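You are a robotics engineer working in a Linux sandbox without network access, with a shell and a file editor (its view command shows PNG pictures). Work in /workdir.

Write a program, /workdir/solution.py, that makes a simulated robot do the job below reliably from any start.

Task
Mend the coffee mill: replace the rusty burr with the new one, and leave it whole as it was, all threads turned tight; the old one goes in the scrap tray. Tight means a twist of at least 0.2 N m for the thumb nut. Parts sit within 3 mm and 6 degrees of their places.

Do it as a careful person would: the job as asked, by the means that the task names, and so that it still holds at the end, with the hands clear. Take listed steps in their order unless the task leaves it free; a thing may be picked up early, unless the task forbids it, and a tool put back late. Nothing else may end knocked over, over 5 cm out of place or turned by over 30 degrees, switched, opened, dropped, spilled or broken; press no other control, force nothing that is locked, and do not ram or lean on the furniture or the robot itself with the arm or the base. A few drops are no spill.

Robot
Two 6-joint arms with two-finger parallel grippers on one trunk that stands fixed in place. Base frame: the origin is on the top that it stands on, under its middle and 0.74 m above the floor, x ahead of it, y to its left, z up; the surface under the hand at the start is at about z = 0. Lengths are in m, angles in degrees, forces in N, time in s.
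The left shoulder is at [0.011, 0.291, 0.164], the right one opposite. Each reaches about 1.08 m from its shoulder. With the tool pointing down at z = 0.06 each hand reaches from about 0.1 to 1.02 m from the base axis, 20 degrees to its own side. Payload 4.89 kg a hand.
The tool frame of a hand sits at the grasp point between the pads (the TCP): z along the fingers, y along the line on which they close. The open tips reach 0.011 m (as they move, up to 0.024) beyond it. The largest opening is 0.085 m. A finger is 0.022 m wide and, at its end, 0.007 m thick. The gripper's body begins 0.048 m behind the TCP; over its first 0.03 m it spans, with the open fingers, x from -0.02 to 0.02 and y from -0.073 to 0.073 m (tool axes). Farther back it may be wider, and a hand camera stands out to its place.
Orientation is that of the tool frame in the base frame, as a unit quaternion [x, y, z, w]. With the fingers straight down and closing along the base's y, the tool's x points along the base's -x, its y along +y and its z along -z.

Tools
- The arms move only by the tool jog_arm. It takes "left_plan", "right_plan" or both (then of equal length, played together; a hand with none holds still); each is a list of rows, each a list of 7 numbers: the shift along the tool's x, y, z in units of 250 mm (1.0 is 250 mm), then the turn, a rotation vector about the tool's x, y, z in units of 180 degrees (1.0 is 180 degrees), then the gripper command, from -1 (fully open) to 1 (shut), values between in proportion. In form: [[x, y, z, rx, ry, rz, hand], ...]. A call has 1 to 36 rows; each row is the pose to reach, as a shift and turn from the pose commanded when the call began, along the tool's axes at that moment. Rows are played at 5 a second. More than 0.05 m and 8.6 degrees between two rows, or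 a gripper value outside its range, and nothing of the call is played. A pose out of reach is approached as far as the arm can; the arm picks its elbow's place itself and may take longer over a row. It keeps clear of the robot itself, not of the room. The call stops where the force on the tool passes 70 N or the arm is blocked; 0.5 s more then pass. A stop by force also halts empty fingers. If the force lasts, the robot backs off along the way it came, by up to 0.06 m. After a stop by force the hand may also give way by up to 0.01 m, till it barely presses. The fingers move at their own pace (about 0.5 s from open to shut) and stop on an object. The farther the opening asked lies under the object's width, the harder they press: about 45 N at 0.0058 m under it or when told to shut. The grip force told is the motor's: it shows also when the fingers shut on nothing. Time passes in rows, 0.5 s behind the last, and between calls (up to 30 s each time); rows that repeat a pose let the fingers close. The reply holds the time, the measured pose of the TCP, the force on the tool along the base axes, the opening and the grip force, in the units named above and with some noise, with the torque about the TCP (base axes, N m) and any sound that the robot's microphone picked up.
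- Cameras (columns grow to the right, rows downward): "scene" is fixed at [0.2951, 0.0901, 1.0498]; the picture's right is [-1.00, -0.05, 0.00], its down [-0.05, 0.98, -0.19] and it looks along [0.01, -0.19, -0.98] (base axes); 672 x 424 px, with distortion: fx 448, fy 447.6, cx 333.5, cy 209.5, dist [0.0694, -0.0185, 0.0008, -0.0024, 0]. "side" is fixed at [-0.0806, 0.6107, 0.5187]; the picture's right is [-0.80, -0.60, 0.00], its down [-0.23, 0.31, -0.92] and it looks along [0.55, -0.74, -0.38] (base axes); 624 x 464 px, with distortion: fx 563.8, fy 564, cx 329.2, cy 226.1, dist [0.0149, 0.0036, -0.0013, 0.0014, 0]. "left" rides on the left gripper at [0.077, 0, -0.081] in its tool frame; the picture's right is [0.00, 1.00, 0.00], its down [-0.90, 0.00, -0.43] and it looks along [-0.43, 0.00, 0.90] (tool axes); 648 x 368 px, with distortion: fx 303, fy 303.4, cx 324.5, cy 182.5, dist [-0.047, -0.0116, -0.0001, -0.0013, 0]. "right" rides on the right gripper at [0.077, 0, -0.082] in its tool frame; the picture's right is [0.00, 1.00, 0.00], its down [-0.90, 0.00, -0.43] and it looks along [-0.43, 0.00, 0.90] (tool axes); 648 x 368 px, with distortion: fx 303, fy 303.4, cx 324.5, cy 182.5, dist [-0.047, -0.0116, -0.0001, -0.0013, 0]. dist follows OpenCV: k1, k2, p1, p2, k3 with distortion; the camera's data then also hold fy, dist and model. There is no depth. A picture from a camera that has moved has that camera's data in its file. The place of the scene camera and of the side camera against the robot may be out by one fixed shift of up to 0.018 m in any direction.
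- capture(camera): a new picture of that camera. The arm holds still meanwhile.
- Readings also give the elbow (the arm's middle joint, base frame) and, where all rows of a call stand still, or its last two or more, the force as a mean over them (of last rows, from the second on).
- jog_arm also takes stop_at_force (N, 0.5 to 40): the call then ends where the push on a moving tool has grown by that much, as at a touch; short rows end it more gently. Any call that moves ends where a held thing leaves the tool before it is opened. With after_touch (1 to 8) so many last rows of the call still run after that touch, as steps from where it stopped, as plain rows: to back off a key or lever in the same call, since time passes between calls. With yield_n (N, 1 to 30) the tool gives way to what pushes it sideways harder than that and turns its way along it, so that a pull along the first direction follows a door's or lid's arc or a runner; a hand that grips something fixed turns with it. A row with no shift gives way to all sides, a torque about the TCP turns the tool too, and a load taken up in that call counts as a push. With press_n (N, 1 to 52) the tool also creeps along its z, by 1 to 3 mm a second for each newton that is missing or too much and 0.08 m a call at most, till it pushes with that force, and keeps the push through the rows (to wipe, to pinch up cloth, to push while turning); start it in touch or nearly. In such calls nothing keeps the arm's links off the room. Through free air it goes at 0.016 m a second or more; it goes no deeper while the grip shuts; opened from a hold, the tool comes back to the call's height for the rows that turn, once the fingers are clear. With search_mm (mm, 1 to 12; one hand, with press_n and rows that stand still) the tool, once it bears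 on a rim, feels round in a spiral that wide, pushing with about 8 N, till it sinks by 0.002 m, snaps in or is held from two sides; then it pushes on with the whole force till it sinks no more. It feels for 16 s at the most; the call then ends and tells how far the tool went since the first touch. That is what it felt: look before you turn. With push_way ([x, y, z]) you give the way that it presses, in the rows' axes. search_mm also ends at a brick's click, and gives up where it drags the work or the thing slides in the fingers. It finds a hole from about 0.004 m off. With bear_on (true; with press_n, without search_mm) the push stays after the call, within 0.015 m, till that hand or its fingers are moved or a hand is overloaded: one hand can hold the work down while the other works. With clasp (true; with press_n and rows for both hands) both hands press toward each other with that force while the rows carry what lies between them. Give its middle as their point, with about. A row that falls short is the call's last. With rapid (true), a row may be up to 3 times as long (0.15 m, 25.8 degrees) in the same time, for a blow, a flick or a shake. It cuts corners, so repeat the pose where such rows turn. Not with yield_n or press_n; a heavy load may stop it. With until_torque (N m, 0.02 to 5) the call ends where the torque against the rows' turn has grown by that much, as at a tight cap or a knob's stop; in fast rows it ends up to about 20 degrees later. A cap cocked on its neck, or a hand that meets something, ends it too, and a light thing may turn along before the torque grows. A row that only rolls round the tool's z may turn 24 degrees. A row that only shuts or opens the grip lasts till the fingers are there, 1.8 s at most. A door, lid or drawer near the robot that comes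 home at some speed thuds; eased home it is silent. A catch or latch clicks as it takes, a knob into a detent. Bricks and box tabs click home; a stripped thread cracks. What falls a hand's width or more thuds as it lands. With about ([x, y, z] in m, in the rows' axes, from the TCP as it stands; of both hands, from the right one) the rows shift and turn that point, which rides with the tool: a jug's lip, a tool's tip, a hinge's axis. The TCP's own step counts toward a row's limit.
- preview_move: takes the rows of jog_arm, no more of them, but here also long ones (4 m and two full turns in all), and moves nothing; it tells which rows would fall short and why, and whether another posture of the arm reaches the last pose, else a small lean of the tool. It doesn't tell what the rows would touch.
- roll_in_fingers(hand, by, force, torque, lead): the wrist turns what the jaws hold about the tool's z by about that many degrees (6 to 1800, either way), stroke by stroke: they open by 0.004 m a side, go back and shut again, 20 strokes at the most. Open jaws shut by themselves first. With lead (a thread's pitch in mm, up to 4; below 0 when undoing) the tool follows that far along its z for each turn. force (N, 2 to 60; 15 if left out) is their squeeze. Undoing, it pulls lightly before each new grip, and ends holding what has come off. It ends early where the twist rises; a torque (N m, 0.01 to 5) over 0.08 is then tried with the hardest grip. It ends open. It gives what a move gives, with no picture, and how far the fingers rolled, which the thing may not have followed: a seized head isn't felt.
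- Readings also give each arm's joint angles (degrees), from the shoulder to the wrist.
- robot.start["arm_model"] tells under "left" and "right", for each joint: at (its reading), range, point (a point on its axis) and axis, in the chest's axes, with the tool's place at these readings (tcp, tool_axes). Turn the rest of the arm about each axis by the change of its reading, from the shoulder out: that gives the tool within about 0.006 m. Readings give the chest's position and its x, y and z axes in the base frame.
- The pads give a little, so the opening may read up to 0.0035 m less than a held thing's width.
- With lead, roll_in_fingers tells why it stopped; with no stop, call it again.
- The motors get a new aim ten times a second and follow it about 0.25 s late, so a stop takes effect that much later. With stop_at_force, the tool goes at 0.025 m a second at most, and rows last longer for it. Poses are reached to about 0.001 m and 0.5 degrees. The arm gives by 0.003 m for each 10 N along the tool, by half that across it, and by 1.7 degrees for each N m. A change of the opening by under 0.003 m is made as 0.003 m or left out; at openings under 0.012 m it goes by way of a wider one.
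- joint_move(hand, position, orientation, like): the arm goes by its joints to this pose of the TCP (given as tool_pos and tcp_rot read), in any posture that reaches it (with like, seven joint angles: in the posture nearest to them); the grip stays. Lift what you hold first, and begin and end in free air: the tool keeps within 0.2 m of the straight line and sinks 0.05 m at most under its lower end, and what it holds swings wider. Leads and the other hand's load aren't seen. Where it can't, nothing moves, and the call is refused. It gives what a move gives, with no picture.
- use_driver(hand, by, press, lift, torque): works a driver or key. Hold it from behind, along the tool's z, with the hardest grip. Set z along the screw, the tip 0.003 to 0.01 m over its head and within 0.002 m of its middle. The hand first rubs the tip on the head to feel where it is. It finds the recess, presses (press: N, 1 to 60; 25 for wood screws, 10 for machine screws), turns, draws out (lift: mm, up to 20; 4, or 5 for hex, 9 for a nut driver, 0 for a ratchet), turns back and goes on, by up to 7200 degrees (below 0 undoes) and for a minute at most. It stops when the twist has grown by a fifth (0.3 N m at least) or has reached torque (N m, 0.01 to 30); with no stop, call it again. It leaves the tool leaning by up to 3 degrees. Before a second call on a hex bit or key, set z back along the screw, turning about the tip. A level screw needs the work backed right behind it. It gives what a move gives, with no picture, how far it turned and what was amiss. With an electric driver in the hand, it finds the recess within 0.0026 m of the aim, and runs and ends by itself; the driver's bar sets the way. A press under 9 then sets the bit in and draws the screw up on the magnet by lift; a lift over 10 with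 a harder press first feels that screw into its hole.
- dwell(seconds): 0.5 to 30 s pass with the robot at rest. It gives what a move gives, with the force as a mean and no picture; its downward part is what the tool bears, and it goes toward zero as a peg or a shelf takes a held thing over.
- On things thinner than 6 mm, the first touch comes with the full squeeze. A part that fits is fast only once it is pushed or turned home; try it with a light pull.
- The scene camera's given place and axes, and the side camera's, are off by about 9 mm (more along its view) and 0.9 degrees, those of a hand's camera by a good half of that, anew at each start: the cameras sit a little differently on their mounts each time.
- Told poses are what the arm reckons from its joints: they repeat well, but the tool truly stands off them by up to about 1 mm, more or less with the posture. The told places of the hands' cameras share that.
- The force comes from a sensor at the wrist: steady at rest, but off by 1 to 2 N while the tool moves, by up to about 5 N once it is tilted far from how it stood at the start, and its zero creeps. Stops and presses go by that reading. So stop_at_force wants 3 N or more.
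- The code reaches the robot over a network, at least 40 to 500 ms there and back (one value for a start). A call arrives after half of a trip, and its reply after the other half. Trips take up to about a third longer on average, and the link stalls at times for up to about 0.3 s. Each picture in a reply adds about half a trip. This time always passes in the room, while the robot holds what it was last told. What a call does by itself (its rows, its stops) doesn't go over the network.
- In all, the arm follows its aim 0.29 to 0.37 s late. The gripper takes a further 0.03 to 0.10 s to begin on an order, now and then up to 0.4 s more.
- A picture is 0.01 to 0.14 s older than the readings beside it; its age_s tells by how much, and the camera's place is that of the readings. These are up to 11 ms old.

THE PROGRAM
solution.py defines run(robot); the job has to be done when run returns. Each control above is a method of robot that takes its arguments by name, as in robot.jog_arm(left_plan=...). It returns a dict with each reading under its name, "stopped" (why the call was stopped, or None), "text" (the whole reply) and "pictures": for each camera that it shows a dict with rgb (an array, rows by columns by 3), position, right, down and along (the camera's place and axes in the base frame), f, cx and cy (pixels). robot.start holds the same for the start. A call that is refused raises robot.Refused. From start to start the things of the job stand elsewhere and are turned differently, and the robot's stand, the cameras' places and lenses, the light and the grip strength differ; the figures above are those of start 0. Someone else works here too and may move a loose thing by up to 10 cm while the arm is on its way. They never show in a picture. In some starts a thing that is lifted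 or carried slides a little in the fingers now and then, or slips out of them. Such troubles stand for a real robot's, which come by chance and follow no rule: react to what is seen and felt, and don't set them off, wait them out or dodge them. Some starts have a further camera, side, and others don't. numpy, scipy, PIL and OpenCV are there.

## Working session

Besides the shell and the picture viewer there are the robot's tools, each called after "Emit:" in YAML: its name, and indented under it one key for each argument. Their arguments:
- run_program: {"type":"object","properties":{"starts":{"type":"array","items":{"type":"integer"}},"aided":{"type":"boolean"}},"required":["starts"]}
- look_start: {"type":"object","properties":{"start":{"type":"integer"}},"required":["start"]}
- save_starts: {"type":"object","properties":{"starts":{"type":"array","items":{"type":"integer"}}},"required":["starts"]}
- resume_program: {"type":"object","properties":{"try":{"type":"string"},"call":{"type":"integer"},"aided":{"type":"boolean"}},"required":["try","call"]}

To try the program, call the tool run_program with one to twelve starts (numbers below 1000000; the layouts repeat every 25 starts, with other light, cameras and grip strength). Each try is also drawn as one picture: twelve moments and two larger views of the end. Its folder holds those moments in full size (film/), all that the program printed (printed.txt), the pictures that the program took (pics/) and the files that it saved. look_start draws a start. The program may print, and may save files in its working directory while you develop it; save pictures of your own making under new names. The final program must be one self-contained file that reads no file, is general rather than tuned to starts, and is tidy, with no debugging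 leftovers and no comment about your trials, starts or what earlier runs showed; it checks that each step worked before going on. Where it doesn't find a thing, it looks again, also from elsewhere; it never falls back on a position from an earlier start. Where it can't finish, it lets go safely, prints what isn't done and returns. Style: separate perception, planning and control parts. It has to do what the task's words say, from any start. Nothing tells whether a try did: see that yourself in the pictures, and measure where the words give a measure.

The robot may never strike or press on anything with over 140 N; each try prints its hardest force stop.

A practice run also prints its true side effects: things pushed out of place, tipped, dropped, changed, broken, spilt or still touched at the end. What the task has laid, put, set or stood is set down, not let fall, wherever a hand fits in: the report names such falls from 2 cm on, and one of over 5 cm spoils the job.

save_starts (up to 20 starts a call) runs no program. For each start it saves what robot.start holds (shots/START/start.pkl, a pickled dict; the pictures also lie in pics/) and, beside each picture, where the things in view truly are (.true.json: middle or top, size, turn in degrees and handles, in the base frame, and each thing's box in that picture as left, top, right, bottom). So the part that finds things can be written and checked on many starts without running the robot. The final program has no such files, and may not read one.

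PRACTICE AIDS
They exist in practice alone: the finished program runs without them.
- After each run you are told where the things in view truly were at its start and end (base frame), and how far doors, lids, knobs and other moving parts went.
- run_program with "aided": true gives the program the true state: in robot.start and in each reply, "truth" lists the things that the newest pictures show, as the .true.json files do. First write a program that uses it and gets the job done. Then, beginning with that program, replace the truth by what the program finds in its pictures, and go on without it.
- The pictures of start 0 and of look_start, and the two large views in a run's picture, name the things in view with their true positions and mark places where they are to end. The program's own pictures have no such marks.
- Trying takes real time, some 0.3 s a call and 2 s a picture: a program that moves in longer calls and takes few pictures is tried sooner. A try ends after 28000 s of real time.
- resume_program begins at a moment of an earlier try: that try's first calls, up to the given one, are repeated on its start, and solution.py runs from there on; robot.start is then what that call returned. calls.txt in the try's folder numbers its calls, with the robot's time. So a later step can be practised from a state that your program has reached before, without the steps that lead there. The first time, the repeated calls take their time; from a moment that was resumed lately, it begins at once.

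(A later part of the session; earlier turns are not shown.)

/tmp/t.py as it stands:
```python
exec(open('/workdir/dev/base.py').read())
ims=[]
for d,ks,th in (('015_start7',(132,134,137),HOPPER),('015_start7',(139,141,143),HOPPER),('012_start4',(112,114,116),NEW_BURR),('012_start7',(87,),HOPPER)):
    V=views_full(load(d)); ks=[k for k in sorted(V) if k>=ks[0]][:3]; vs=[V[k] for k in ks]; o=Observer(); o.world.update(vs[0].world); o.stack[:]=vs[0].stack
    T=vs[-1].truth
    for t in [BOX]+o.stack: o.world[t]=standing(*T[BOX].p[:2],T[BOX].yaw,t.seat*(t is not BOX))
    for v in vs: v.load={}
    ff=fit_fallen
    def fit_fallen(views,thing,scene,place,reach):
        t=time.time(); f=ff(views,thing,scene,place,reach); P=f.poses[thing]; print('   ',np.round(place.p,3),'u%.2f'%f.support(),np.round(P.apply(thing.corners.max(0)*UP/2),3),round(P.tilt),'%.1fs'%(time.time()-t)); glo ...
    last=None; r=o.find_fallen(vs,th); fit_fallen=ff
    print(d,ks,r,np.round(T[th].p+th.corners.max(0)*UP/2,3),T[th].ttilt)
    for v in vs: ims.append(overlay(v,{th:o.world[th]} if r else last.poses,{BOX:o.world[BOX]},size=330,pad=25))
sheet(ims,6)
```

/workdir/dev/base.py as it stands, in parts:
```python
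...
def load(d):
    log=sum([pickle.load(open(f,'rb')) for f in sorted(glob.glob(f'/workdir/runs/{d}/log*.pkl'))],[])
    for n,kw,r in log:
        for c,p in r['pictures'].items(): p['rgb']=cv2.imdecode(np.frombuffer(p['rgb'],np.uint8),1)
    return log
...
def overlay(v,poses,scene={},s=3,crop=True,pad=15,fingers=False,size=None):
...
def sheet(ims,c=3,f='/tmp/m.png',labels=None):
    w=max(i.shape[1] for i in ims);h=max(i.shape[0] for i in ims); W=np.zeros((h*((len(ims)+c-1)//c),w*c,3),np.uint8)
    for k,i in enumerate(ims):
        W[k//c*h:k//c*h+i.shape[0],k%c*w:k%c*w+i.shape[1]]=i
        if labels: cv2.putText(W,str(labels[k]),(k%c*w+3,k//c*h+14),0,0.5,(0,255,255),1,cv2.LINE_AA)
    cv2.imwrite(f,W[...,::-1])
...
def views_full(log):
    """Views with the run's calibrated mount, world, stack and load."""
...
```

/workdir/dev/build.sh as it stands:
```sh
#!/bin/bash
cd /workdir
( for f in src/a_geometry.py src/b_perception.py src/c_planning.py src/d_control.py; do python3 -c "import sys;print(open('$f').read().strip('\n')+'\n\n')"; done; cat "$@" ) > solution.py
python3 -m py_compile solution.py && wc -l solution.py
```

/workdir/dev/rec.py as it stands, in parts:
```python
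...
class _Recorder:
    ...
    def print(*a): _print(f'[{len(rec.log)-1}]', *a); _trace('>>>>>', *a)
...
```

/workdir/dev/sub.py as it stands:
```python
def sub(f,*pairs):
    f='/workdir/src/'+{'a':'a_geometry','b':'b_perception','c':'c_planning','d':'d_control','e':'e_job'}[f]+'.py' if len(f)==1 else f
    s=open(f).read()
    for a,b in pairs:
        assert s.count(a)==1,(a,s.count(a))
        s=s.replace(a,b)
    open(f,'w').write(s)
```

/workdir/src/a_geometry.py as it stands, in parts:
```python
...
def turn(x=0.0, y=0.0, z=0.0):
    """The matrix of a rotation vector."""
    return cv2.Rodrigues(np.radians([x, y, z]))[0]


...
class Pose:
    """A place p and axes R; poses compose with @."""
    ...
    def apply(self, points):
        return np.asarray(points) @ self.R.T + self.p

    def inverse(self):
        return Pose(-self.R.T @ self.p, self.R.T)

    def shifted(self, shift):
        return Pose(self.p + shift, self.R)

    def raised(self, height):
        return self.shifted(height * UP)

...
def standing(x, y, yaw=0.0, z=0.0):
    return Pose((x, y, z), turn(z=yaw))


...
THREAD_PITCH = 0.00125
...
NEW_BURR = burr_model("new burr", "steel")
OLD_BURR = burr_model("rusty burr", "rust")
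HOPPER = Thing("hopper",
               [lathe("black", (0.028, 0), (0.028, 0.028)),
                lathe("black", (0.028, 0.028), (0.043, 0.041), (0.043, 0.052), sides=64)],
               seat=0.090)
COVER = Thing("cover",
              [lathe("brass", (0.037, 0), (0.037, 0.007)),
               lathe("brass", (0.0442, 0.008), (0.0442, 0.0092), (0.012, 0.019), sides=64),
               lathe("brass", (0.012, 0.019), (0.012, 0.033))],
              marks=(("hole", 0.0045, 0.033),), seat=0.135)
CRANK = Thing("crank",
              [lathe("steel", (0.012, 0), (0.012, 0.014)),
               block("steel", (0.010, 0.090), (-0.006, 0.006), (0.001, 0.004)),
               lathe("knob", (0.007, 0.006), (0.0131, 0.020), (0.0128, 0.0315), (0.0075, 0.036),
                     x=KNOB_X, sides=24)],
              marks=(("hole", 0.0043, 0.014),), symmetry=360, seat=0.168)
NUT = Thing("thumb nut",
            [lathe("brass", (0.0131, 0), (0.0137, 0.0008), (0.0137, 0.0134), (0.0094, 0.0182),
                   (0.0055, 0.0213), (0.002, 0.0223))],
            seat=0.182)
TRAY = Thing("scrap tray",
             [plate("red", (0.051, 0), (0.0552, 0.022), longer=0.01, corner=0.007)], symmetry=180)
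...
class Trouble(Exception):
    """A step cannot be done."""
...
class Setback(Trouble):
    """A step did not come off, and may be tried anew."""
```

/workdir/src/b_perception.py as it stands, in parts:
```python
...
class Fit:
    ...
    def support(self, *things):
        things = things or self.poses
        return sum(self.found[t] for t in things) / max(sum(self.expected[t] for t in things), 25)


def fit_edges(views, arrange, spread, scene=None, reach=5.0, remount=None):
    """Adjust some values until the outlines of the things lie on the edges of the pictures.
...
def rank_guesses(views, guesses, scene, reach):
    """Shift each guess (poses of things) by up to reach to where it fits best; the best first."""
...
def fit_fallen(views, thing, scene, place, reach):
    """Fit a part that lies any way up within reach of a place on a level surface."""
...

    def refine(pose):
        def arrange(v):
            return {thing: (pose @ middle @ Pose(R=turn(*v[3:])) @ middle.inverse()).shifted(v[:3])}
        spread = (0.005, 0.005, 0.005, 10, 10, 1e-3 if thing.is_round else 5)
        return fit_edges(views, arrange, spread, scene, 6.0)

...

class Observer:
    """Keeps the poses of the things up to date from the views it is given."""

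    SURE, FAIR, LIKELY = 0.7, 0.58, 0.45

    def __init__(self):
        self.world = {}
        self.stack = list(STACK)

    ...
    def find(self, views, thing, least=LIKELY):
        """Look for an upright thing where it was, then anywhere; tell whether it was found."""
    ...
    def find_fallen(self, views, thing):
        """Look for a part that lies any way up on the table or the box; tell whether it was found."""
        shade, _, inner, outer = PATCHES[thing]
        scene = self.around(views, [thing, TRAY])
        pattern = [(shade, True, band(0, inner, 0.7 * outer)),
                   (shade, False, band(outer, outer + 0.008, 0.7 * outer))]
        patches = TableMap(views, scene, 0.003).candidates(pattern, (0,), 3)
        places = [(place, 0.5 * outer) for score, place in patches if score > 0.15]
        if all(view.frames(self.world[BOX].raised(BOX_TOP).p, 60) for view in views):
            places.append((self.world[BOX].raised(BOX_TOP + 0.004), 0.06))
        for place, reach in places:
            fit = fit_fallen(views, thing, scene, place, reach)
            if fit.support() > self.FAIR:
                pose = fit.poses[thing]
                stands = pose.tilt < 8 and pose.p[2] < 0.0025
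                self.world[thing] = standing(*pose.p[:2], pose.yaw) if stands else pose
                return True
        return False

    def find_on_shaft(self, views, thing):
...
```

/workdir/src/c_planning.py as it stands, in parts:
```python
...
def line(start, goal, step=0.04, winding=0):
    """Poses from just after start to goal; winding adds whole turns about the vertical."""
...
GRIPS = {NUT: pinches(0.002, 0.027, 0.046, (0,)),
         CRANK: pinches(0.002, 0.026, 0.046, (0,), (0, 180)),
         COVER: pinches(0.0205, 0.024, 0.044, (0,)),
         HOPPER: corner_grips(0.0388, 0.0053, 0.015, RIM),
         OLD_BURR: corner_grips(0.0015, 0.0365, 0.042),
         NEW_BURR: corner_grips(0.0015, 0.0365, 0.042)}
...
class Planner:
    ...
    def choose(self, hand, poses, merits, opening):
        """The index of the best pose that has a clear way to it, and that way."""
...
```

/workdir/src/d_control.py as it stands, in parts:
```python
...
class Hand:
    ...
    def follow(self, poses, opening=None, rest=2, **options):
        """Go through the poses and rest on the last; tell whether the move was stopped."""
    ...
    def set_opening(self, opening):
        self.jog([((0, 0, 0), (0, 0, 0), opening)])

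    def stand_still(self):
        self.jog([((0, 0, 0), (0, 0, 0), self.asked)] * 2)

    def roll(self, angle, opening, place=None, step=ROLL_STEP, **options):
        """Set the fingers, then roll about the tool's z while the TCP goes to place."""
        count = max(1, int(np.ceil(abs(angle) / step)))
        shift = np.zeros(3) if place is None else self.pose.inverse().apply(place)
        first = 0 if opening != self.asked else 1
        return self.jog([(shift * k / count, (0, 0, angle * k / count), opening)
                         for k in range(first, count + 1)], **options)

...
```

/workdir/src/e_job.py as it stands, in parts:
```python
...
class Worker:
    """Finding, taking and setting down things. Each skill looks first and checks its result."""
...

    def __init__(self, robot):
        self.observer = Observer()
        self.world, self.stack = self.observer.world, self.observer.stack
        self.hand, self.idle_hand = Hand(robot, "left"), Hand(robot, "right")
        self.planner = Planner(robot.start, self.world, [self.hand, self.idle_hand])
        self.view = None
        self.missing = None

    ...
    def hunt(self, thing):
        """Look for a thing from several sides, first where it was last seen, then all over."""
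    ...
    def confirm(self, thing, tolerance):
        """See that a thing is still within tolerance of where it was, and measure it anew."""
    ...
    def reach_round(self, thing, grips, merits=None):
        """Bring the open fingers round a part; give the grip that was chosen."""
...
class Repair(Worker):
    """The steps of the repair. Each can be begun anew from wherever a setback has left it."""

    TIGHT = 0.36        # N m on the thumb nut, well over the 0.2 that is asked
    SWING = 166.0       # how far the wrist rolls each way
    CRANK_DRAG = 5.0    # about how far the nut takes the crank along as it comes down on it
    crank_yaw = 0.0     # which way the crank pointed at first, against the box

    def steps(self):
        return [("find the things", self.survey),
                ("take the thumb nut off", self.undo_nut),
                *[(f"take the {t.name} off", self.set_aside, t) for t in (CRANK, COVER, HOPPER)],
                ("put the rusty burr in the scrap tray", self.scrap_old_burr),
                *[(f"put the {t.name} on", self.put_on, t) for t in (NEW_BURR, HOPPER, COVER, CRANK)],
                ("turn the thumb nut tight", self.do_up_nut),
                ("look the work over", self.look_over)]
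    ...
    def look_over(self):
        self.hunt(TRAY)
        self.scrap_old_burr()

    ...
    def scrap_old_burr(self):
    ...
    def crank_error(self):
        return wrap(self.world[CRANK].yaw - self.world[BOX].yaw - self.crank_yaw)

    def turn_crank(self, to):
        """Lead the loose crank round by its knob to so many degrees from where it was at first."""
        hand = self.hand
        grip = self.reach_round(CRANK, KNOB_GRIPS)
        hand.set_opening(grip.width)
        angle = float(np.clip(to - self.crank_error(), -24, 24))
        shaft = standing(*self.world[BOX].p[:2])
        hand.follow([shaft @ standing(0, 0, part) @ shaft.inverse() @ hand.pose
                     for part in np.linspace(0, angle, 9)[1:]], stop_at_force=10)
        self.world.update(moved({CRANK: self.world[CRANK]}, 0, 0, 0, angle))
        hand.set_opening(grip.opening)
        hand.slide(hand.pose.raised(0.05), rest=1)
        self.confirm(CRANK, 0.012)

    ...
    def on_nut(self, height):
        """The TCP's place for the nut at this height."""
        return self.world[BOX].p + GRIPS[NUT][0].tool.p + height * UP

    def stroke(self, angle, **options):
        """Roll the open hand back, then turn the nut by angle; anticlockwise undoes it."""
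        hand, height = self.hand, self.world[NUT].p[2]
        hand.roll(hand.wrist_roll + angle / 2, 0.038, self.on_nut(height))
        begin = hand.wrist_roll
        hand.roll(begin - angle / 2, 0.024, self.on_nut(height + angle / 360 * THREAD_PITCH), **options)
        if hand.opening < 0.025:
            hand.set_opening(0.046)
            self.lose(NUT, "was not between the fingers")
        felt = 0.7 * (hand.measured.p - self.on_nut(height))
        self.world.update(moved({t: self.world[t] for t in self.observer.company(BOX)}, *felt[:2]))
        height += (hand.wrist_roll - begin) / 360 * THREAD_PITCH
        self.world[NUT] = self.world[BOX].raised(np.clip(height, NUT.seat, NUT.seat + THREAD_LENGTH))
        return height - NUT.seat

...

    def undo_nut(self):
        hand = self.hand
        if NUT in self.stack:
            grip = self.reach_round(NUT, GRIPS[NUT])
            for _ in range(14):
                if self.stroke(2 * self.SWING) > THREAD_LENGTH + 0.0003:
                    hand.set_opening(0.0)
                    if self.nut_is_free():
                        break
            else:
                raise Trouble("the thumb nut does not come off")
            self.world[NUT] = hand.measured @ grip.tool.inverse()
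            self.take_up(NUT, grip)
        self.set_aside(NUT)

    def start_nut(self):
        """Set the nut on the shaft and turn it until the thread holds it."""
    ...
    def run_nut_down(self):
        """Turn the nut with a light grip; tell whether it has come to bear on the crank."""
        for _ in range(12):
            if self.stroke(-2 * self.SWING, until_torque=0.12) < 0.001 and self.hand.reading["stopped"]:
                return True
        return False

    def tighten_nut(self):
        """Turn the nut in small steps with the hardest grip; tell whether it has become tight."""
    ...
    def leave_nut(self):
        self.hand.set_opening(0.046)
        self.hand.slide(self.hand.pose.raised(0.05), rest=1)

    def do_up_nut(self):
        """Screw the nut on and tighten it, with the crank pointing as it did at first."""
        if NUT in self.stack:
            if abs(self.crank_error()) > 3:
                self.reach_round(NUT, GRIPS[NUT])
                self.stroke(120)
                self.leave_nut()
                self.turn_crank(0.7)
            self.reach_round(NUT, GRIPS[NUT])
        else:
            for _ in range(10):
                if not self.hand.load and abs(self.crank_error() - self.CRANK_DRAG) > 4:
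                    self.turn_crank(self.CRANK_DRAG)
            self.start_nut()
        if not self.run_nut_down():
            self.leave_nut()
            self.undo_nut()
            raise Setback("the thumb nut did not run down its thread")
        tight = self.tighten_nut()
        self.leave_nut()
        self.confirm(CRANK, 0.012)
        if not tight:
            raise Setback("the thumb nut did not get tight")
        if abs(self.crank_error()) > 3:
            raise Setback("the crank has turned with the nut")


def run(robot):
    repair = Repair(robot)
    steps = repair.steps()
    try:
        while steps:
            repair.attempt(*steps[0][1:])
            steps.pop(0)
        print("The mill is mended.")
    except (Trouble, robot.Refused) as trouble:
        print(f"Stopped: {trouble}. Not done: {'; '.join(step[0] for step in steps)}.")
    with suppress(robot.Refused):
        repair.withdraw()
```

View /tmp/m.png

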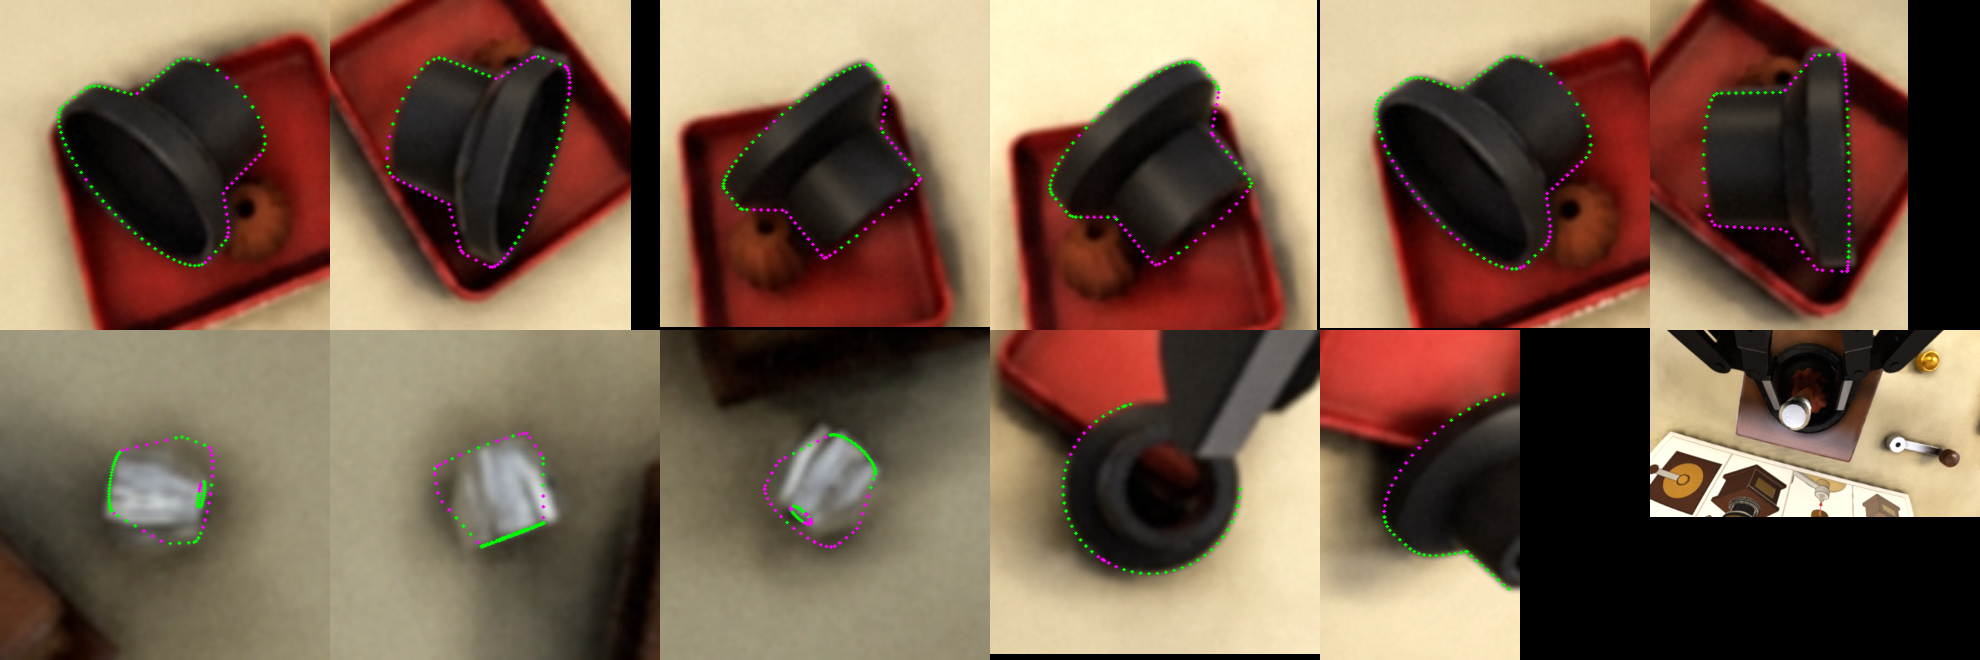

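```bash
cd /workdir && python3 - <<'E'
exec(open('dev/sub.py').read())
s=open('src/b_perception.py').read()
a=s.index('    def refine(pose):'); b=s.index('class Observer')
s=s[:a]+'''    def afloat(pose):
        return pose.apply(thing.corners)[:, 2].min() - place.p[2]

    def refine(pose, propped=False):
        def arrange(v):
            new = (pose @ middle @ Pose(R=turn(*v[3:])) @ middle.inverse()).shifted(v[:3])
            return {thing: new if propped else new.raised(-afloat(new))}
        spread = (0.005, 0.005, 0.005, 10, 10, 1e-3 if thing.is_round else 5)
        return fit_edges(views, arrange, spread, scene, 6.0)

    def merit(fit):
        return fit.support() - min(40 * abs(afloat(fit.poses[thing])), 0.12)

    fits = [refine(guess[thing], True) for guess in rank_guesses(views, guesses, scene, reach)[:6]]
    fits += [refine(fit.poses[thing]) for fit in fits]
    best = max(fits, key=merit).poses[thing]
    return max(refine(best), refine(best, True), key=merit)


'''+s[b:]
open('src/b_perception.py','w').write(s)
sub('b',("""        for place, reach in places:
            fit = fit_fallen(views, thing, scene, place, reach)
            if fit.support() > self.FAIR:
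                pose = fit.poses[thing]
                stands = pose.tilt < 8 and pose.p[2] < 0.0025
                self.world[thing] = standing(*pose.p[:2], pose.yaw) if stands else pose
                return True
        return False
""","""        fits = []
        for place, reach in places:
            if not any(fit.support() > self.SURE for fit in fits):
                fits.append(fit_fallen(views, thing, scene, place, reach))
        if not any(fit.support() > self.LIKELY for fit in fits):
            return False
        pose = max(fits, key=Fit.support).poses[thing]
        stands = pose.tilt < 8 and pose.p[2] < 0.0025
        self.world[thing] = standing(*pose.p[:2], pose.yaw) if stands else pose
        return True
"""))
s=open('src/e_job.py').read()
a=s.index('    def do_up_nut('); b=s.index('def run(robot)')
s=s[:a]+'''    def screw_nut_home(self):
        """With the fingers round the nut: run it down, tighten it and see where the crank ends."""
        if not self.run_nut_down():
            self.leave_nut()
            self.undo_nut()
            raise Setback("the thumb nut did not run down its thread")
        self.nut_is_tight = self.tighten_nut()
        self.leave_nut()
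        self.confirm(CRANK, 0.012)

    def do_up_nut(self):
        """Screw the nut on and tighten it; do it over if it takes the crank too far along."""
        if NUT not in self.stack:
            if not self.hand.load:
                self.aim_crank(self.CRANK_DRAG, 4)
            self.start_nut()
            self.screw_nut_home()
        for tolerance in (3, 3, 4, 5, 5):
            if self.nut_is_tight and abs(self.crank_error()) < tolerance:
                return
            self.loosen_nut()
            self.leave_nut()
            self.aim_crank(0.7, 1.5)
            self.reach_round(NUT, GRIPS[NUT])
            self.screw_nut_home()
        raise Trouble("the thumb nut does not get tight with the crank in its place")


'''+s[b:]
open('src/e_job.py','w').write(s)
sub('e',("""    def stroke(self, angle, **options):""","""    def stroke(self, angle, opening=0.024, **options):"""),
("""        hand.roll(begin - angle / 2, 0.024, self.on_nut(height + angle / 360 * THREAD_PITCH), **options)
""","""        end = self.on_nut(height + angle / 360 * THREAD_PITCH)
        hand.roll(begin - angle / 2, opening, end, **options)
"""),
("""    def undo_nut(self):
        hand = self.hand
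        if NUT in self.stack:
            grip = self.reach_round(NUT, GRIPS[NUT])
""","""    def loosen_nut(self):
        \"\"\"Break the nut loose with the hardest grip; give the grip that was chosen.\"\"\"
        grip = self.reach_round(NUT, GRIPS[NUT])
        self.nut_is_tight = False
        self.stroke(100, 0.0, step=8)
        return grip

    def undo_nut(self):
        hand = self.hand
        if NUT in self.stack:
            grip = self.loosen_nut()
"""),
("""    crank_yaw = 0.0     # which way the crank pointed at first, against the box
""","""
    def __init__(self, robot):
        super().__init__(robot)
        self.crank_yaw = 0.0    # which way the crank pointed at first, against the box
        self.nut_is_tight = False
"""),
("""    def turn_crank(self, to):
        \"\"\"Lead the loose crank round by its knob to so many degrees from where it was at first.\"\"\"
""","""    def aim_crank(self, aim, tolerance):
        \"\"\"Bring the loose crank to aim degrees from where it pointed at first.\"\"\"
        for _ in range(10):
            if abs(self.crank_error() - aim) < tolerance:
                return
            self.turn_crank(aim)
        raise Setback("the crank does not follow the fingers")

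    def turn_crank(self, aim):
        \"\"\"Lead the crank by its knob toward the aim, by a short arc at most.\"\"\"
"""),("np.clip(to - self.crank_error()","np.clip(aim - self.crank_error()"),
("""        self.hunt(TRAY)
        self.scrap_old_burr()""","""        \"\"\"See that the rusty burr is still in the tray.\"\"\"
        if not self.hand.load:
            self.hunt(TRAY)
            if not self.observer.find([self.view], OLD_BURR):
                self.hunt(OLD_BURR)
        self.scrap_old_burr()"""))
E
cat > dev/drop.py <<'E'

_DROPS = {}
def _plan_drops(robot):
    seed = int(abs(robot.start['left_tool_pos'][0]*1e4) + abs(robot.start['right_tool_pos'][1]*1e4) + robot.start['pictures']['left']['f']*10)
    rng = np.random.default_rng(seed); globals()['_RNG'] = rng
    for th in rng.choice(DROP_THINGS, DROP_COUNT, replace=False): _DROPS[th] = int(rng.integers(1, 3)) if th not in (NEW_BURR, OLD_BURR) else 1
_co = Worker.carry_over
def _carry_over(self, places, merits, lift=0.06):
    hand = self.hand; th = hand.load
    _DROPS[th] = _DROPS.get(th, 0) - 1
    if _DROPS[th] != 0: return _co(self, places, merits, lift)
    hovers = [place.raised(lift) @ hand.hold.inverse() for place in places]
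    i, path = self.planner.choose(hand, hovers, merits, hand.opening)
    k = int(_RNG.integers(1, max(2, len(path) - 1)))
    hand.follow(path[:k], rest=0)
    hand.follow(line(hand.pose, hand.pose @ Pose(R=turn(*_RNG.uniform(-9, 9, 2)))), rest=0)
    hand.load = None; hand.set_opening(min(hand.grip.opening + 0.02, 0.085)); hand.stand_still(); hand.load = th
    print('HARNESS drop', th.name, np.round(hand.pose.p, 3))
    hand.set_opening(0.0)
    hand.load = None; hand.dropped = th; raise Setback('harness')
Worker.carry_over = _carry_over
_run0 = run
def run(robot): _plan_drops(robot); _run0(robot)
DROP_THINGS, DROP_COUNT = [NUT, CRANK, COVER, HOPPER, OLD_BURR, NEW_BURR], 3
E
python3 /tmp/t.py | grep -v "^  "; (python3 dev/fake.py "range(13)" "range(2)" 0.02 0.012 q > /tmp/a1 & python3 dev/fake.py "range(13,25)" "range(2)" 0.02 0.012 q > /tmp/a2; wait; cat /tmp/a1 /tmp/a2 | cut -c1-520)
```

```text
015_start7 [132, 134, 137] True [0.326 0.294 0.039] 70
015_start7 [139, 141, 143] True [0.326 0.294 0.039] 70
012_start4 [112, 114, 116] True [ 0.294 -0.187  0.019] 90
012_start7 [87, 89, 91] True [0.37  0.327 0.039] 160
Still running in the background as job /tmp/bash_jobs.1000/365b29fdefbe (pid 4869).
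```

```bash
sleep 60; cat /tmp/a1 /tmp/a2 | cut -c1-520; ps aux | grep fake.py | head -3
```

```text
3 300 FAIL no grip reaches the new burr @attempt/put_on/bring_over_shaft/fetch/take calls 91 pics 33 rows 899 8s least (0.0123, 'scrap_old_burr/leave/let_go') ['drop cover [0.36 0.18 0.  ] t0', '~the cover slipped from the fingers.', 'drop new burr [ 0.15 -0.3   0.02] t90', '~the new burr slipped from the fingers.', 'Stopped: no grip reaches the new burr. Not done: put the new burr on; ']
4 400 FAIL no grip reaches the crank @attempt/set_aside/take calls 54 pics 20 rows 530 4s least (0.0254, 'take_stock/hunt/shows/look_round/go_to_best') ['move mill box [ 0.25 -0.12]', '~the thumb nut has moved.', 'drop crank [0.3  0.01 0.02] t95', '~the crank slipped from the fingers.', 'Stopped: no grip reaches the crank. Not done: take the crank off; take']
12 1200 FAIL the cover cannot be brought into a proper grip @attempt/put_on/bring_over_shaft/fetch calls 306 pics 112 rows 2694 82s least (0.0048, 'scrap_old_burr/fetch/park/lower_to') ['~the rusty burr slipped from the fingers.', 'drop rusty burr [0.27 0.11 0.02] t90', '~the rusty burr slipped from the fingers.', 'drop rusty burr [0.25 0.11 0.  ] t0', '~the rusty burr slipped from the fingers.', 'drop cover [ 0.22 -0.15  0.03] t143', '~the cover slipped from the fingers.', 'Stopped: the cover cannot be brought int
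2 201 FAIL no grip reaches the crank @attempt/put_on/bring_over_shaft/fetch/take calls 152 pics 60 rows 1439 22s least (0.0125, 'scrap_old_burr/leave/let_go') ['~the cover slipped from the fingers.', 'drop hopper [ 0.32 -0.09  0.09] t0', '~the hopper slipped from the fingers.', 'drop crank [0.37 0.02 0.02] t95', '~the crank slipped from the fingers.', 'drop crank [ 0.38 -0.01  0.02] t95', '~the crank slipped from the fingers.', 'Stopped: no grip reaches the crank. Not done: put the crank on; turn t']
13 1300 FAIL the cover cannot be brought into a proper grip @attempt/put_on/bring_over_shaft/fetch calls 222 pics 77 rows 2010 104s least (0.0124, 'scrap_old_burr/leave/let_go') ['drop crank [0.32 0.15 0.  ] t0', '~the crank slipped from the fingers.', 'drop new burr [ 0.15 -0.06  0.09] t0', '~the new burr slipped from the fingers.', 'drop cover [ 0.26 -0.06  0.03] t143', '~the cover slipped from the fingers.', 'Stopped: the cover cannot be brought into a proper grip. Not done: put']
15 1500 FAIL the cover cannot be stood on the table @attempt/set_aside calls 266 pics 83 rows 2309 119s least (0.0261, 'set_aside/park/leave/take_stock/hunt/shows/look_round/go_to_best') ['drop cover [0.29 0.06 0.03] t143', '~the cover slipped from the fingers.', 'drop cover [0.31 0.08 0.03] t143', '~the cover slipped from the fingers.', 'Stopped: the cover cannot be stood on the table. Not done: take the co']
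16 1600 FAIL the left arm has no clear way @attempt/set_aside/take/pick/reach_round/go_to_best/choose calls 48 pics 14 rows 488 8s least (0.0159, 'undo_nut/set_aside/park/lower_to') ['drop thumb nut [ 0.2  -0.02  0.01] t90', '~the thumb nut slipped from the fingers.', 'Stopped: the left arm has no clear way. Not done: take the crank off; ']
24 2400 FAIL no grip reaches the crank @attempt/put_on/bring_over_shaft/fetch/take calls 242 pics 96 rows 2347 44s least (0.0125, 'scrap_old_burr/leave/let_go') ['~the crank slipped from the fingers.', 'drop crank [0.37 0.11 0.02] t95', '~the crank slipped from the fingers.', 'drop crank [0.39 0.09 0.  ] t0', '~the crank slipped from the fingers.', 'drop crank [0.35 0.11 0.02] t95', '~the crank slipped from the fingers.', 'Stopped: no grip reaches the crank. Not done: put the crank on; turn t']
13 1301 FAIL the cover cannot be stood on the table @attempt/set_aside calls 161 pics 51 rows 1377 59s least (0.0265, 'set_aside/park/leave/take_stock/hunt/shows/look_round/go_to_best') ['drop cover [ 0.31 -0.16  0.03] t143', '~the cover slipped from the fingers.', 'Stopped: the cover cannot be stood on the table. Not done: take the co']
agent     4906  0.0  0.0   4320  2684 ?        S    12:03   0:00 grep fake.py
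```

```bash
cd /workdir && pkill -f fake.py; dev/build.sh src/e_job.py dev/rec.py dev/drop.py
```

```text
2078 solution.py
```

Emit:
run_program:
  starts: [25,26,27,31,34,35]
  aided: true

```text
start 25: the program ran to its end; ended at 888 s after 316 calls; force stops 0; side effects: none; picture: runs/016_start25/film.png
truly, at the start (base frame, m): coffee mill box middle [0.381, -0.091, 0.096], turned -53.0 degrees; new burr middle [0.244, -0.097, 0.014], turned -157.0 degrees; mill hopper middle [0.381, -0.091, 0.116], turned -53.0 degrees; hopper cover middle [0.381, -0.091, 0.152], turned -53.0 degrees; mill crank middle [0.406, -0.125, 0.186], turned -53.0 degrees; thumb nut middle [0.381, -0.091, 0.193], turned -53.0 degrees; scrap tray top [0.31, 0.18, 0.004], turned -90.0 degrees; leaflet middle [0.611, -0.25, 0.133], turned -97.0 degrees; scrap tray middle [0.31, 0.18, 0.011], turned -90.0 degrees
truly, at the end (base frame, m): coffee mill box middle [0.38, -0.092, 0.096], turned -53.0 degrees; new burr middle [0.244, -0.097, 0.014], turned -157.0 degrees; mill hopper middle [0.38, -0.092, 0.116], turned -53.0 degrees; hopper cover middle [0.404, 0.069, 0.02], turned -161.0 degrees; mill crank middle [0.526, 0.138, 0.019], turned -19.0 degrees; thumb nut middle [0.5, 0.029, 0.011], turned 156.0 degrees; rusty burr middle [0.38, -0.092, 0.104], turned -53.0 degrees; scrap tray top [0.31, 0.18, 0.004], turned -90.0 degrees; scrap tray middle [0.31, 0.18, 0.011], turned -90.0 degrees
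[72] HARNESS drop cover [ 0.395 -0.016  0.33 ]
[73] Trying again: the cover slipped from the fingers.
[174] Trying again: the cover slipped from the fingers.
[314] Stopped: the cover cannot be stood on the table. Not done: take the cover off; take the hopper off; put the rusty burr in the scrap tray; put the new burr on; put the hopper on; put the cover on; put the crank on; turn the thumb nut tight; look the work over.

start 26: the program ran to its end; ended at 374 s after 170 calls; force stops 0; side effects: none; picture: runs/016_start26/film.png
truly, at the start (base frame, m): coffee mill box middle [0.386, -0.182, 0.096], turned -52.0 degrees; new burr middle [0.336, -0.321, 0.014], turned 129.0 degrees; mill hopper middle [0.386, -0.182, 0.116], turned -52.0 degrees; hopper cover middle [0.386, -0.182, 0.152], turned -52.0 degrees; mill crank middle [0.412, -0.215, 0.186], turned -52.0 degrees; thumb nut middle [0.386, -0.182, 0.193], turned -52.0 degrees; scrap tray top [0.36, 0.13, 0.004], turned -90.0 degrees; leaflet middle [0.687, -0.252, 0.133], turned -84.0 degrees; scrap tray middle [0.36, 0.13, 0.011], turned -90.0 degrees
truly, at the end (base frame, m): coffee mill box middle [0.386, -0.182, 0.096], turned -52.0 degrees; new burr middle [0.342, -0.014, 0.015], turned -61.0 degrees; mill hopper middle [0.531, 0.059, 0.026], turned -51.0 degrees; hopper cover middle [0.2, -0.15, 0.017], turned -50.0 degrees; mill crank middle [0.469, -0.029, 0.019], turned -45.0 degrees; thumb nut middle [0.267, -0.07, 0.011], turned 169.0 degrees; rusty burr middle [0.36, 0.129, 0.018], turned -15.0 degrees; scrap tray top [0.36, 0.13, 0.004], turned -90.0 degrees
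[42] HARNESS drop thumb nut [ 0.26 -0.06  0.24]
[43] Trying again: the thumb nut slipped from the fingers.
[112] Trying again: the new burr did not show where it was expected.
[130] HARNESS drop new burr [ 0.329 -0.319  0.24 ]
[131] Trying again: the new burr slipped from the fingers.
[168] Stopped: no grip reaches the new burr. Not done: put the new burr on; put the hopper on; put the cover on; put the crank on; turn the thumb nut tight; look the work over.

start 27: the program ran to its end; ended at 518 s after 201 calls; force stops 0; side effects: none; picture: runs/016_start27/film.png
truly, at the start (base frame, m): coffee mill box middle [0.316, -0.086, 0.096], turned -110.0 degrees; new burr middle [0.214, -0.231, 0.014], turned 68.0 degrees; mill hopper middle [0.316, -0.086, 0.116], turned -110.0 degrees; hopper cover middle [0.316, -0.086, 0.152], turned -110.0 degrees; mill crank middle [0.301, -0.125, 0.186], turned -110.0 degrees; thumb nut middle [0.316, -0.086, 0.193], turned -110.0 degrees; scrap tray top [0.21, 0.23, 0.004], turned -90.0 degrees; leaflet middle [0.538, -0.214, 0.133], turned -83.0 degrees
truly, at the end (base frame, m): coffee mill box middle [0.316, -0.086, 0.096], turned -110.0 degrees; new burr middle [0.214, -0.231, 0.014], turned 68.0 degrees; mill hopper middle [0.316, -0.086, 0.116], turned -110.0 degrees; hopper cover middle [0.316, -0.086, 0.152], turned -110.0 degrees; mill crank middle [0.301, -0.126, 0.183], turned -110.0 degrees; thumb nut middle [0.281, -0.03, 0.097], turned 117.0 degrees; scrap tray top [0.21, 0.23, 0.004], turned -90.0 degrees; scrap tray middle [0.21, 0.23, 0.011], turned -90.0 degrees
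[42] HARNESS drop thumb nut [ 0.282 -0.028  0.24 ]
[43] Trying again: the thumb nut slipped from the fingers.
[74] Trying again: the thumb nut did not sit between the fingers as it should.
[103] Trying again: the thumb nut did not sit between the fingers as it should.
[132] Trying again: the thumb nut did not sit between the fingers as it should.
[199] Stopped: the thumb nut is nowhere to be seen. Not done: take the thumb nut off; take the crank off; take the cover off; take the hopper off; put the rusty burr in the scrap tray; put the new burr on; put the hopper on; put the cover on; put the crank on; turn the thumb nut tight; look the work over.

start 31: the program ran to its end; ended at 373 s after 163 calls; force stops 0; side effects: lapmill burr old was dropped, not set down; picture: runs/016_start31/film.png
truly, at the start (base frame, m): coffee mill box middle [0.29, -0.137, 0.096], turned -119.0 degrees; new burr middle [0.192, -0.359, 0.014], turned 125.0 degrees; mill hopper middle [0.29, -0.137, 0.116], turned -119.0 degrees; hopper cover middle [0.29, -0.137, 0.152], turned -119.0 degrees; mill crank middle [0.27, -0.174, 0.186], turned -119.0 degrees; thumb nut middle [0.29, -0.137, 0.193], turned -119.0 degrees; scrap tray top [0.26, 0.18, 0.004], turned -90.0 degrees; leaflet middle [0.526, -0.069, 0.133], turned -81.0 degrees
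truly, at the end (base frame, m): coffee mill box middle [0.29, -0.137, 0.096], turned -119.0 degrees; new burr middle [0.192, -0.359, 0.014], turned 125.0 degrees; mill hopper middle [0.35, 0.061, 0.026], turned -83.0 degrees; hopper cover middle [0.139, -0.151, 0.017], turned -170.0 degrees; mill crank middle [0.201, -0.011, 0.019], turned -89.0 degrees; thumb nut middle [0.291, 0.031, 0.011], turned 46.0 degrees; rusty burr middle [0.27, -0.062, 0.1], turned -117.0 degrees; scrap tray top [0.26, 0.18, 0.004], turned -90.0 degrees; leaflet middle [0.526, -0.069, 0.133], turned -81.0 degrees; scrap tray middle [0.26, 0.18, 0.011], turned -90.0 degrees
[88] HARNESS drop hopper [ 0.252 -0.12   0.33 ]
[89] Trying again: the hopper slipped from the fingers.
[123] HARNESS drop rusty burr [ 0.281 -0.118  0.262]
[124] Trying again: the rusty burr slipped from the fingers.
[148] Trying again: the rusty burr did not sit between the fingers as it should.
[161] Stopped: no grip reaches the rusty burr. Not done: put the rusty burr in the scrap tray; put the new burr on; put the hopper on; put the cover on; put the crank on; turn the thumb nut tight; look the work over.

start 34: the program ran to its end; ended at 201 s after 79 calls; force stops 0; side effects: none; picture: runs/016_start34/film.png
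truly, at the start (base frame, m): coffee mill box middle [0.388, -0.038, 0.096], turned -98.0 degrees; new burr middle [0.273, -0.163, 0.014], turned 156.0 degrees; mill hopper middle [0.388, -0.038, 0.116], turned -98.0 degrees; hopper cover middle [0.388, -0.038, 0.152], turned -98.0 degrees; mill crank middle [0.383, -0.08, 0.186], turned -98.0 degrees; thumb nut middle [0.388, -0.038, 0.193], turned -98.0 degrees; scrap tray top [0.31, 0.23, 0.004], turned -90.0 degrees; leaflet middle [0.632, -0.115, 0.133], turned -99.0 degrees
truly, at the end (base frame, m): coffee mill box middle [0.389, -0.038, 0.096], turned -97.0 degrees; new burr middle [0.273, -0.163, 0.014], turned 156.0 degrees; mill hopper middle [0.389, -0.038, 0.116], turned -97.0 degrees; hopper cover middle [0.389, -0.038, 0.152], turned -97.0 degrees; mill crank middle [0.299, 0.021, 0.013], turned -71.0 degrees; thumb nut middle [0.448, 0.154, 0.011], turned 154.0 degrees; scrap tray top [0.31, 0.23, 0.004], turned -90.0 degrees; scrap tray middle [0.31, 0.23, 0.011], turned -90.0 degrees
[42] HARNESS drop thumb nut [0.47  0.12  0.201]
[43] Trying again: the thumb nut slipped from the fingers.
[63] HARNESS drop crank [0.23  0.03  0.201]
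[64] Trying again: the crank slipped from the fingers.
[77] Stopped: no grip reaches the crank. Not done: take the crank off; take the cover off; take the hopper off; put the rusty burr in the scrap tray; put the new burr on; put the hopper on; put the cover on; put the crank on; turn the thumb nut tight; look the work over.

start 35: the program ran to its end; ended at 393 s after 156 calls; force stops 0; side effects: none; picture: runs/016_start35/film.png
truly, at the start (base frame, m): coffee mill box middle [0.184, -0.124, 0.096], turned -53.0 degrees; new burr middle [0.264, 0.097, 0.014], turned 113.0 degrees; mill hopper middle [0.184, -0.124, 0.116], turned -53.0 degrees; hopper cover middle [0.184, -0.124, 0.152], turned -53.0 degrees; mill crank middle [0.209, -0.157, 0.186], turned -53.0 degrees; thumb nut middle [0.184, -0.124, 0.193], turned -53.0 degrees; scrap tray top [0.36, 0.38, 0.004], turned -90.0 degrees; leaflet middle [0.545, 0.06, 0.133], turned -97.0 degrees
truly, at the end (base frame, m): coffee mill box middle [0.185, -0.124, 0.096], turned -53.0 degrees; new burr middle [0.264, 0.097, 0.014], turned 113.0 degrees; mill hopper middle [0.31, 0.125, 0.026], turned -10.0 degrees; hopper cover middle [0.29, 0.001, 0.017], turned -10.0 degrees; mill crank middle [0.32, -0.149, 0.019], turned -135.0 degrees; thumb nut middle [0.35, -0.06, 0.011], turned -160.0 degrees; rusty burr middle [0.362, 0.38, 0.018], turned 15.0 degrees; scrap tray top [0.36, 0.38, 0.004], turned -90.0 degrees; scrap tray middle [0.36, 0.38, 0.011], turned -90.0 degrees; leaflet middle [0.545, 0.06, 0.133], turned -97.0 degrees
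[88] HARNESS drop hopper [0.325 0.157 0.33 ]
[89] Trying again: the hopper slipped from the fingers.
[122] Trying again: the new burr could not be reached: the fingers met something.
[140] Trying again: the new burr did not sit between the fingers as it should.
[154] Stopped: no grip reaches the new burr. Not done: put the new burr on; put the hopper on; put the cover on; put the crank on; turn the thumb nut tight; look the work over.
```

```bash
cd /workdir && for s in 25 26 27 31 34 35; do echo == $s; awk '/^[0-9]/{n=$1} /fallen|onshaft|>>>>/{print n,$0}' runs/016_start$s/trace.txt | sed 's/  */ /g' | cut -c1-150 | head -16; done
```

```text
== 25
72 >>>>> HARNESS drop cover [ 0.395 -0.016 0.33 ]
73 >>>>> Trying again: the cover slipped from the fingers.
81 fallen cover True u1.00 [0.6003, 0.3281, 0.0351] y-148.7 t162.4 ERR [7.3, 7.1, 31.6] y-0.0 truetilt 144 1.5s
87 fallen cover True u0.99 [0.5993, 0.3269, 0.0339] y-142.7 t144.5 ERR [6.3, 5.9, 30.4] y-0.0 truetilt 144 11.0s
103 fallen cover True u0.95 [0.4047, 0.0617, 0.0335] y-99.9 t144.7 ERR [4.7, 7.7, 30.0] y-0.0 truetilt 144 11.5s
120 fallen cover True u0.95 [0.4137, 0.0559, 0.0338] y-134.7 t144.4 ERR [5.7, 5.9, 30.3] y-0.0 truetilt 144 12.1s
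136 fallen cover True u0.97 [0.4041, 0.0636, 0.0335] y-123.2 t144.4 ERR [3.1, 7.6, 30.0] y-0.0 truetilt 144 10.7s
152 fallen cover True u0.94 [0.4159, 0.0556, 0.0336] y-111.7 t144.1 ERR [5.9, 6.6, 30.1] y-0.0 truetilt 144 10.3s
169 fallen cover True u0.97 [0.4102, 0.0579, 0.0336] y-129.4 t144.0 ERR [5.2, 6.9, 30.1] y0.0 truetilt 144 10.0s
174 >>>>> Trying again: the cover slipped from the fingers.
181 fallen cover True u0.96 [0.4218, 0.0349, 0.0339] y152.7 t144.6 ERR [9.8, -2.1, 30.4] y-0.0 truetilt 144 11.5s
197 fallen cover True u1.00 [0.4094, 0.0535, 0.0339] y163.5 t144.8 ERR [8.4, -4.5, 30.4] y-0.0 truetilt 144 11.1s
213 fallen cover True u0.99 [0.4093, 0.0632, 0.0339] y179.6 t144.5 ERR [9.3, -2.8, 30.4] y0.0 truetilt 144 10.5s
230 fallen cover True u1.00 [0.435, 0.0822, 0.0339] y141.1 t144.8 ERR [6.0, -7.8, 30.4] y-0.0 truetilt 144 9.9s
247 fallen cover True u0.98 [0.4341, 0.086, 0.0339] y115.9 t144.7 ERR [4.1, -9.0, 30.4] y0.0 truetilt 144 10.5s
264 fallen cover True u0.99 [0.4393, 0.0895, 0.0339] y135.7 t144.8 ERR [4.3, -9.5, 30.4] y0.0 truetilt 144 10.7s
== 26
42 >>>>> HARNESS drop thumb nut [ 0.26 -0.06 0.24]
43 >>>>> Trying again: the thumb nut slipped from the fingers.
50 fallen thumb nut True u0.95 [0.2682, -0.0704, 0.0] y0.0 t0.0 ERR [1.2, -0.4, 0.0] y0.0 truetilt 0 1.4s
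112 >>>>> Trying again: the new burr did not show where it was expected.
118 fallen new burr True u0.78 [0.3375, -0.3203, 0.0] y-0.0 t0.0 ERR [1.5, 0.7, 0.0] y0.0 truetilt 0 3.4s
130 >>>>> HARNESS drop new burr [ 0.329 -0.319 0.24 ]
131 >>>>> Trying again: the new burr slipped from the fingers.
138 fallen new burr True u0.65 [0.1858, -0.4171, 0.0144] y161.2 t63.4 ERR [-138.2, -119.1, 12.4] y-0.0 truetilt 118 5.6s
144 fallen new burr True u0.68 [0.3229, -0.2834, 0.0199] y-74.8 t109.7 ERR [-1.1, 14.6, 17.9] y-0.0 truetilt 118 4.9s
161 fallen new burr True u0.92 [0.0164, -0.0776, 0.0179] y113.6 t90.1 ERR [-325.6, -63.6, 16.9] y-0.0 truetilt 117 3.8s
168 fallen new burr True u0.78 [-0.0372, -0.4807, 0.0157] y-21.1 t77.7 ERR [-379.2, -466.7, 14.7] y-0.0 truetilt 117 4.5s
168 >>>>> Stopped: no grip reaches the new burr. Not done: put the new burr on; put the hopper on; put the cover on; put the crank on; turn the thumb 
== 27
42 >>>>> HARNESS drop thumb nut [ 0.282 -0.028 0.24 ]
43 >>>>> Trying again: the thumb nut slipped from the fingers.
51 fallen thumb nut False u0.23 [0.2817, -0.0321, 0.0] y0.0 t0.0 ERR [0.7, -2.1, -86.0] y-0.0 truetilt 0 1.3s
57 fallen thumb nut False u0.01 [0.2817, -0.0321, 0.0] y0.0 t0.0 ERR [0.7, -2.1, -86.0] y-0.0 truetilt 0 0.6s
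63 fallen thumb nut True u0.84 [0.3194, 0.0104, 0.0092] y60.4 t44.6 ERR [38.4, 40.4, -76.8] y-0.0 truetilt 0 0.6s
69 fallen thumb nut True u0.83 [0.4087, -0.3483, 0.0178] y-178.4 t112.1 ERR [127.7, -318.3, -68.2] y-0.0 truetilt 0 2.5s
74 >>>>> Trying again: the thumb nut did not sit between the fingers as it should.
80 fallen thumb nut False u0.00 [0.4087, -0.3483, 0.0178] y-178.4 t112.1 ERR [127.7, -318.3, -68.2] y-0.0 truetilt 0 0.1s
86 fallen thumb nut False u0.36 [0.4087, -0.3483, 0.0178] y-178.4 t112.1 ERR [127.7, -318.3, -68.2] y-0.0 truetilt 0 1.3s
92 fallen thumb nut True u0.76 [0.3195, 0.0116, 0.0094] y39.6 t45.6 ERR [38.5, 41.6, -76.6] y-0.0 truetilt 0 0.6s
98 fallen thumb nut True u0.81 [0.4083, -0.3488, 0.0178] y-178.6 t112.4 ERR [127.3, -318.8, -68.2] y0.0 truetilt 0 2.7s
103 >>>>> Trying again: the thumb nut did not sit between the fingers as it should.
109 fallen thumb nut False u0.00 [0.4083, -0.3488, 0.0178] y-178.6 t112.4 ERR [127.3, -318.8, -68.2] y0.0 truetilt 0 0.1s
115 fallen thumb nut False u0.38 [0.4083, -0.3488, 0.0178] y-178.6 t112.4 ERR [127.3, -318.8, -68.2] y0.0 truetilt 0 1.3s
121 fallen thumb nut True u0.88 [0.3192, 0.011, 0.0093] y59.1 t45.0 ERR [38.2, 41.0, -76.7] y-0.0 truetilt 0 0.6s
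127 fallen thumb nut True u0.81 [0.4098, -0.3492, 0.0178] y-178.1 t112.4 ERR [128.8, -319.2, -68.2] y0.0 truetilt 0 2.8s
== 31
88 >>>>> HARNESS drop hopper [ 0.252 -0.12 0.33 ]
89 >>>>> Trying again: the hopper slipped from the fingers.
96 onshaft hopper True u0.88 0.8s
123 >>>>> HARNESS drop rusty burr [ 0.281 -0.118 0.262]
124 >>>>> Trying again: the rusty burr slipped from the fingers.
131 onshaft rusty burr False u0.16 0.1s
137 fallen rusty burr True u0.71 [0.2704, 0.0859, 0.0123] y82.7 t50.3 ERR [0.4, 147.9, -73.7] y0.0 truetilt 0 1.5s
143 fallen rusty burr True u0.78 [0.1942, -0.1668, 0.0092] y-159.4 t34.9 ERR [-75.8, -104.8, -76.8] y0.0 truetilt 0 1.0s
148 >>>>> Trying again: the rusty burr did not sit between the fingers as it should.
155 fallen rusty burr True u0.88 [0.29, -0.0782, 0.0184] y87.7 t93.8 ERR [20.0, -16.2, -67.6] y-0.0 truetilt 0 1.0s
161 fallen rusty burr True u0.71 [0.2649, -0.1026, 0.0196] y151.9 t105.6 ERR [-5.1, -40.6, -66.4] y0.0 truetilt 0 1.7s
161 >>>>> Stopped: no grip reaches the rusty burr. Not done: put the rusty burr in the scrap tray; put the new burr on; put the hopper on; put the cov
== 34
42 >>>>> HARNESS drop thumb nut [0.47 0.12 0.201]
43 >>>>> Trying again: the thumb nut slipped from the fingers.
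50 fallen thumb nut True u0.93 [0.4463, 0.1546, 0.0] y-120.2 t0.0 ERR [-1.7, 0.6, 0.0] y-0.0 truetilt 0 1.5s
63 >>>>> HARNESS drop crank [0.23 0.03 0.201]
64 >>>>> Trying again: the crank slipped from the fingers.
71 fallen crank True u0.64 [0.3012, 0.0673, 0.0152] y-67.8 t100.6 ERR [15.8, 6.6, 20.7] y3.2 truetilt 102 10.8s
77 fallen crank True u0.66 [0.4939, -0.0581, 0.0182] y145.9 t97.5 ERR [208.6, -118.8, 23.7] y-143.1 truetilt 102 14.5s
77 >>>>> Stopped: no grip reaches the crank. Not done: take the crank off; take the cover off; take the hopper off; put the rusty burr in the scrap tr
== 35
88 >>>>> HARNESS drop hopper [0.325 0.157 0.33 ]
89 >>>>> Trying again: the hopper slipped from the fingers.
97 fallen hopper True u0.92 [0.3102, 0.1248, 0.0] y0.0 t0.0 ERR [1.2, 0.8, 0.0] y0.0 truetilt 0 10.1s
103 fallen hopper True u0.97 [0.3104, 0.1249, 0.0] y0.0 t0.0 ERR [1.4, 0.9, 0.0] y0.0 truetilt 0 9.5s
122 >>>>> Trying again: the new burr could not be reached: the fingers met something.
128 fallen new burr True u0.82 [0.0235, 0.0296, 0.0273] y68.6 t135.0 ERR [-240.5, -67.4, 27.3] y-0.0 truetilt 0 1.2s
134 fallen new burr True u0.99 [-0.0669, 0.5302, 0.0183] y18.1 t92.5 ERR [-330.9, 433.2, 18.3] y0.0 truetilt 0 0.7s
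140 >>>>> Trying again: the new burr did not sit between the fingers as it should.
146 fallen new burr True u0.93 [0.4551, 0.402, 0.009] y-21.5 t33.5 ERR [191.1, 305.0, 9.0] y-0.0 truetilt 0 1.4s
154 fallen new burr True u0.46 [0.8381, 0.11, 0.0283] y-164.0 t140.2 ERR [574.1, 13.0, 28.3] y0.0 truetilt 0 1.9s
154 >>>>> Stopped: no grip reaches the new burr. Not done: put the new burr on; put the hopper on; put the cover on; put the crank on; turn the thumb 
```

```bash
cd /workdir && cat > /tmp/t.py <<'E'
exec(open('/workdir/dev/base.py').read())
ims=[];lab=[]
for d,last in (('016_start26',138),('016_start26',161),('016_start35',128),('016_start27',51),('016_start31',137),('016_start34',77)):
    V=views_full(load(d)); ks=[k for k in sorted(V) if k<=last][-3:]
    for k in ks: ims.append(overlay(V[k],{},s=0.75,crop=False)); lab.append(f'{d[9:]}:{k}')
sheet(ims,3,labels=lab)
E
python3 /tmp/t.py
```

```text
(no output)
```

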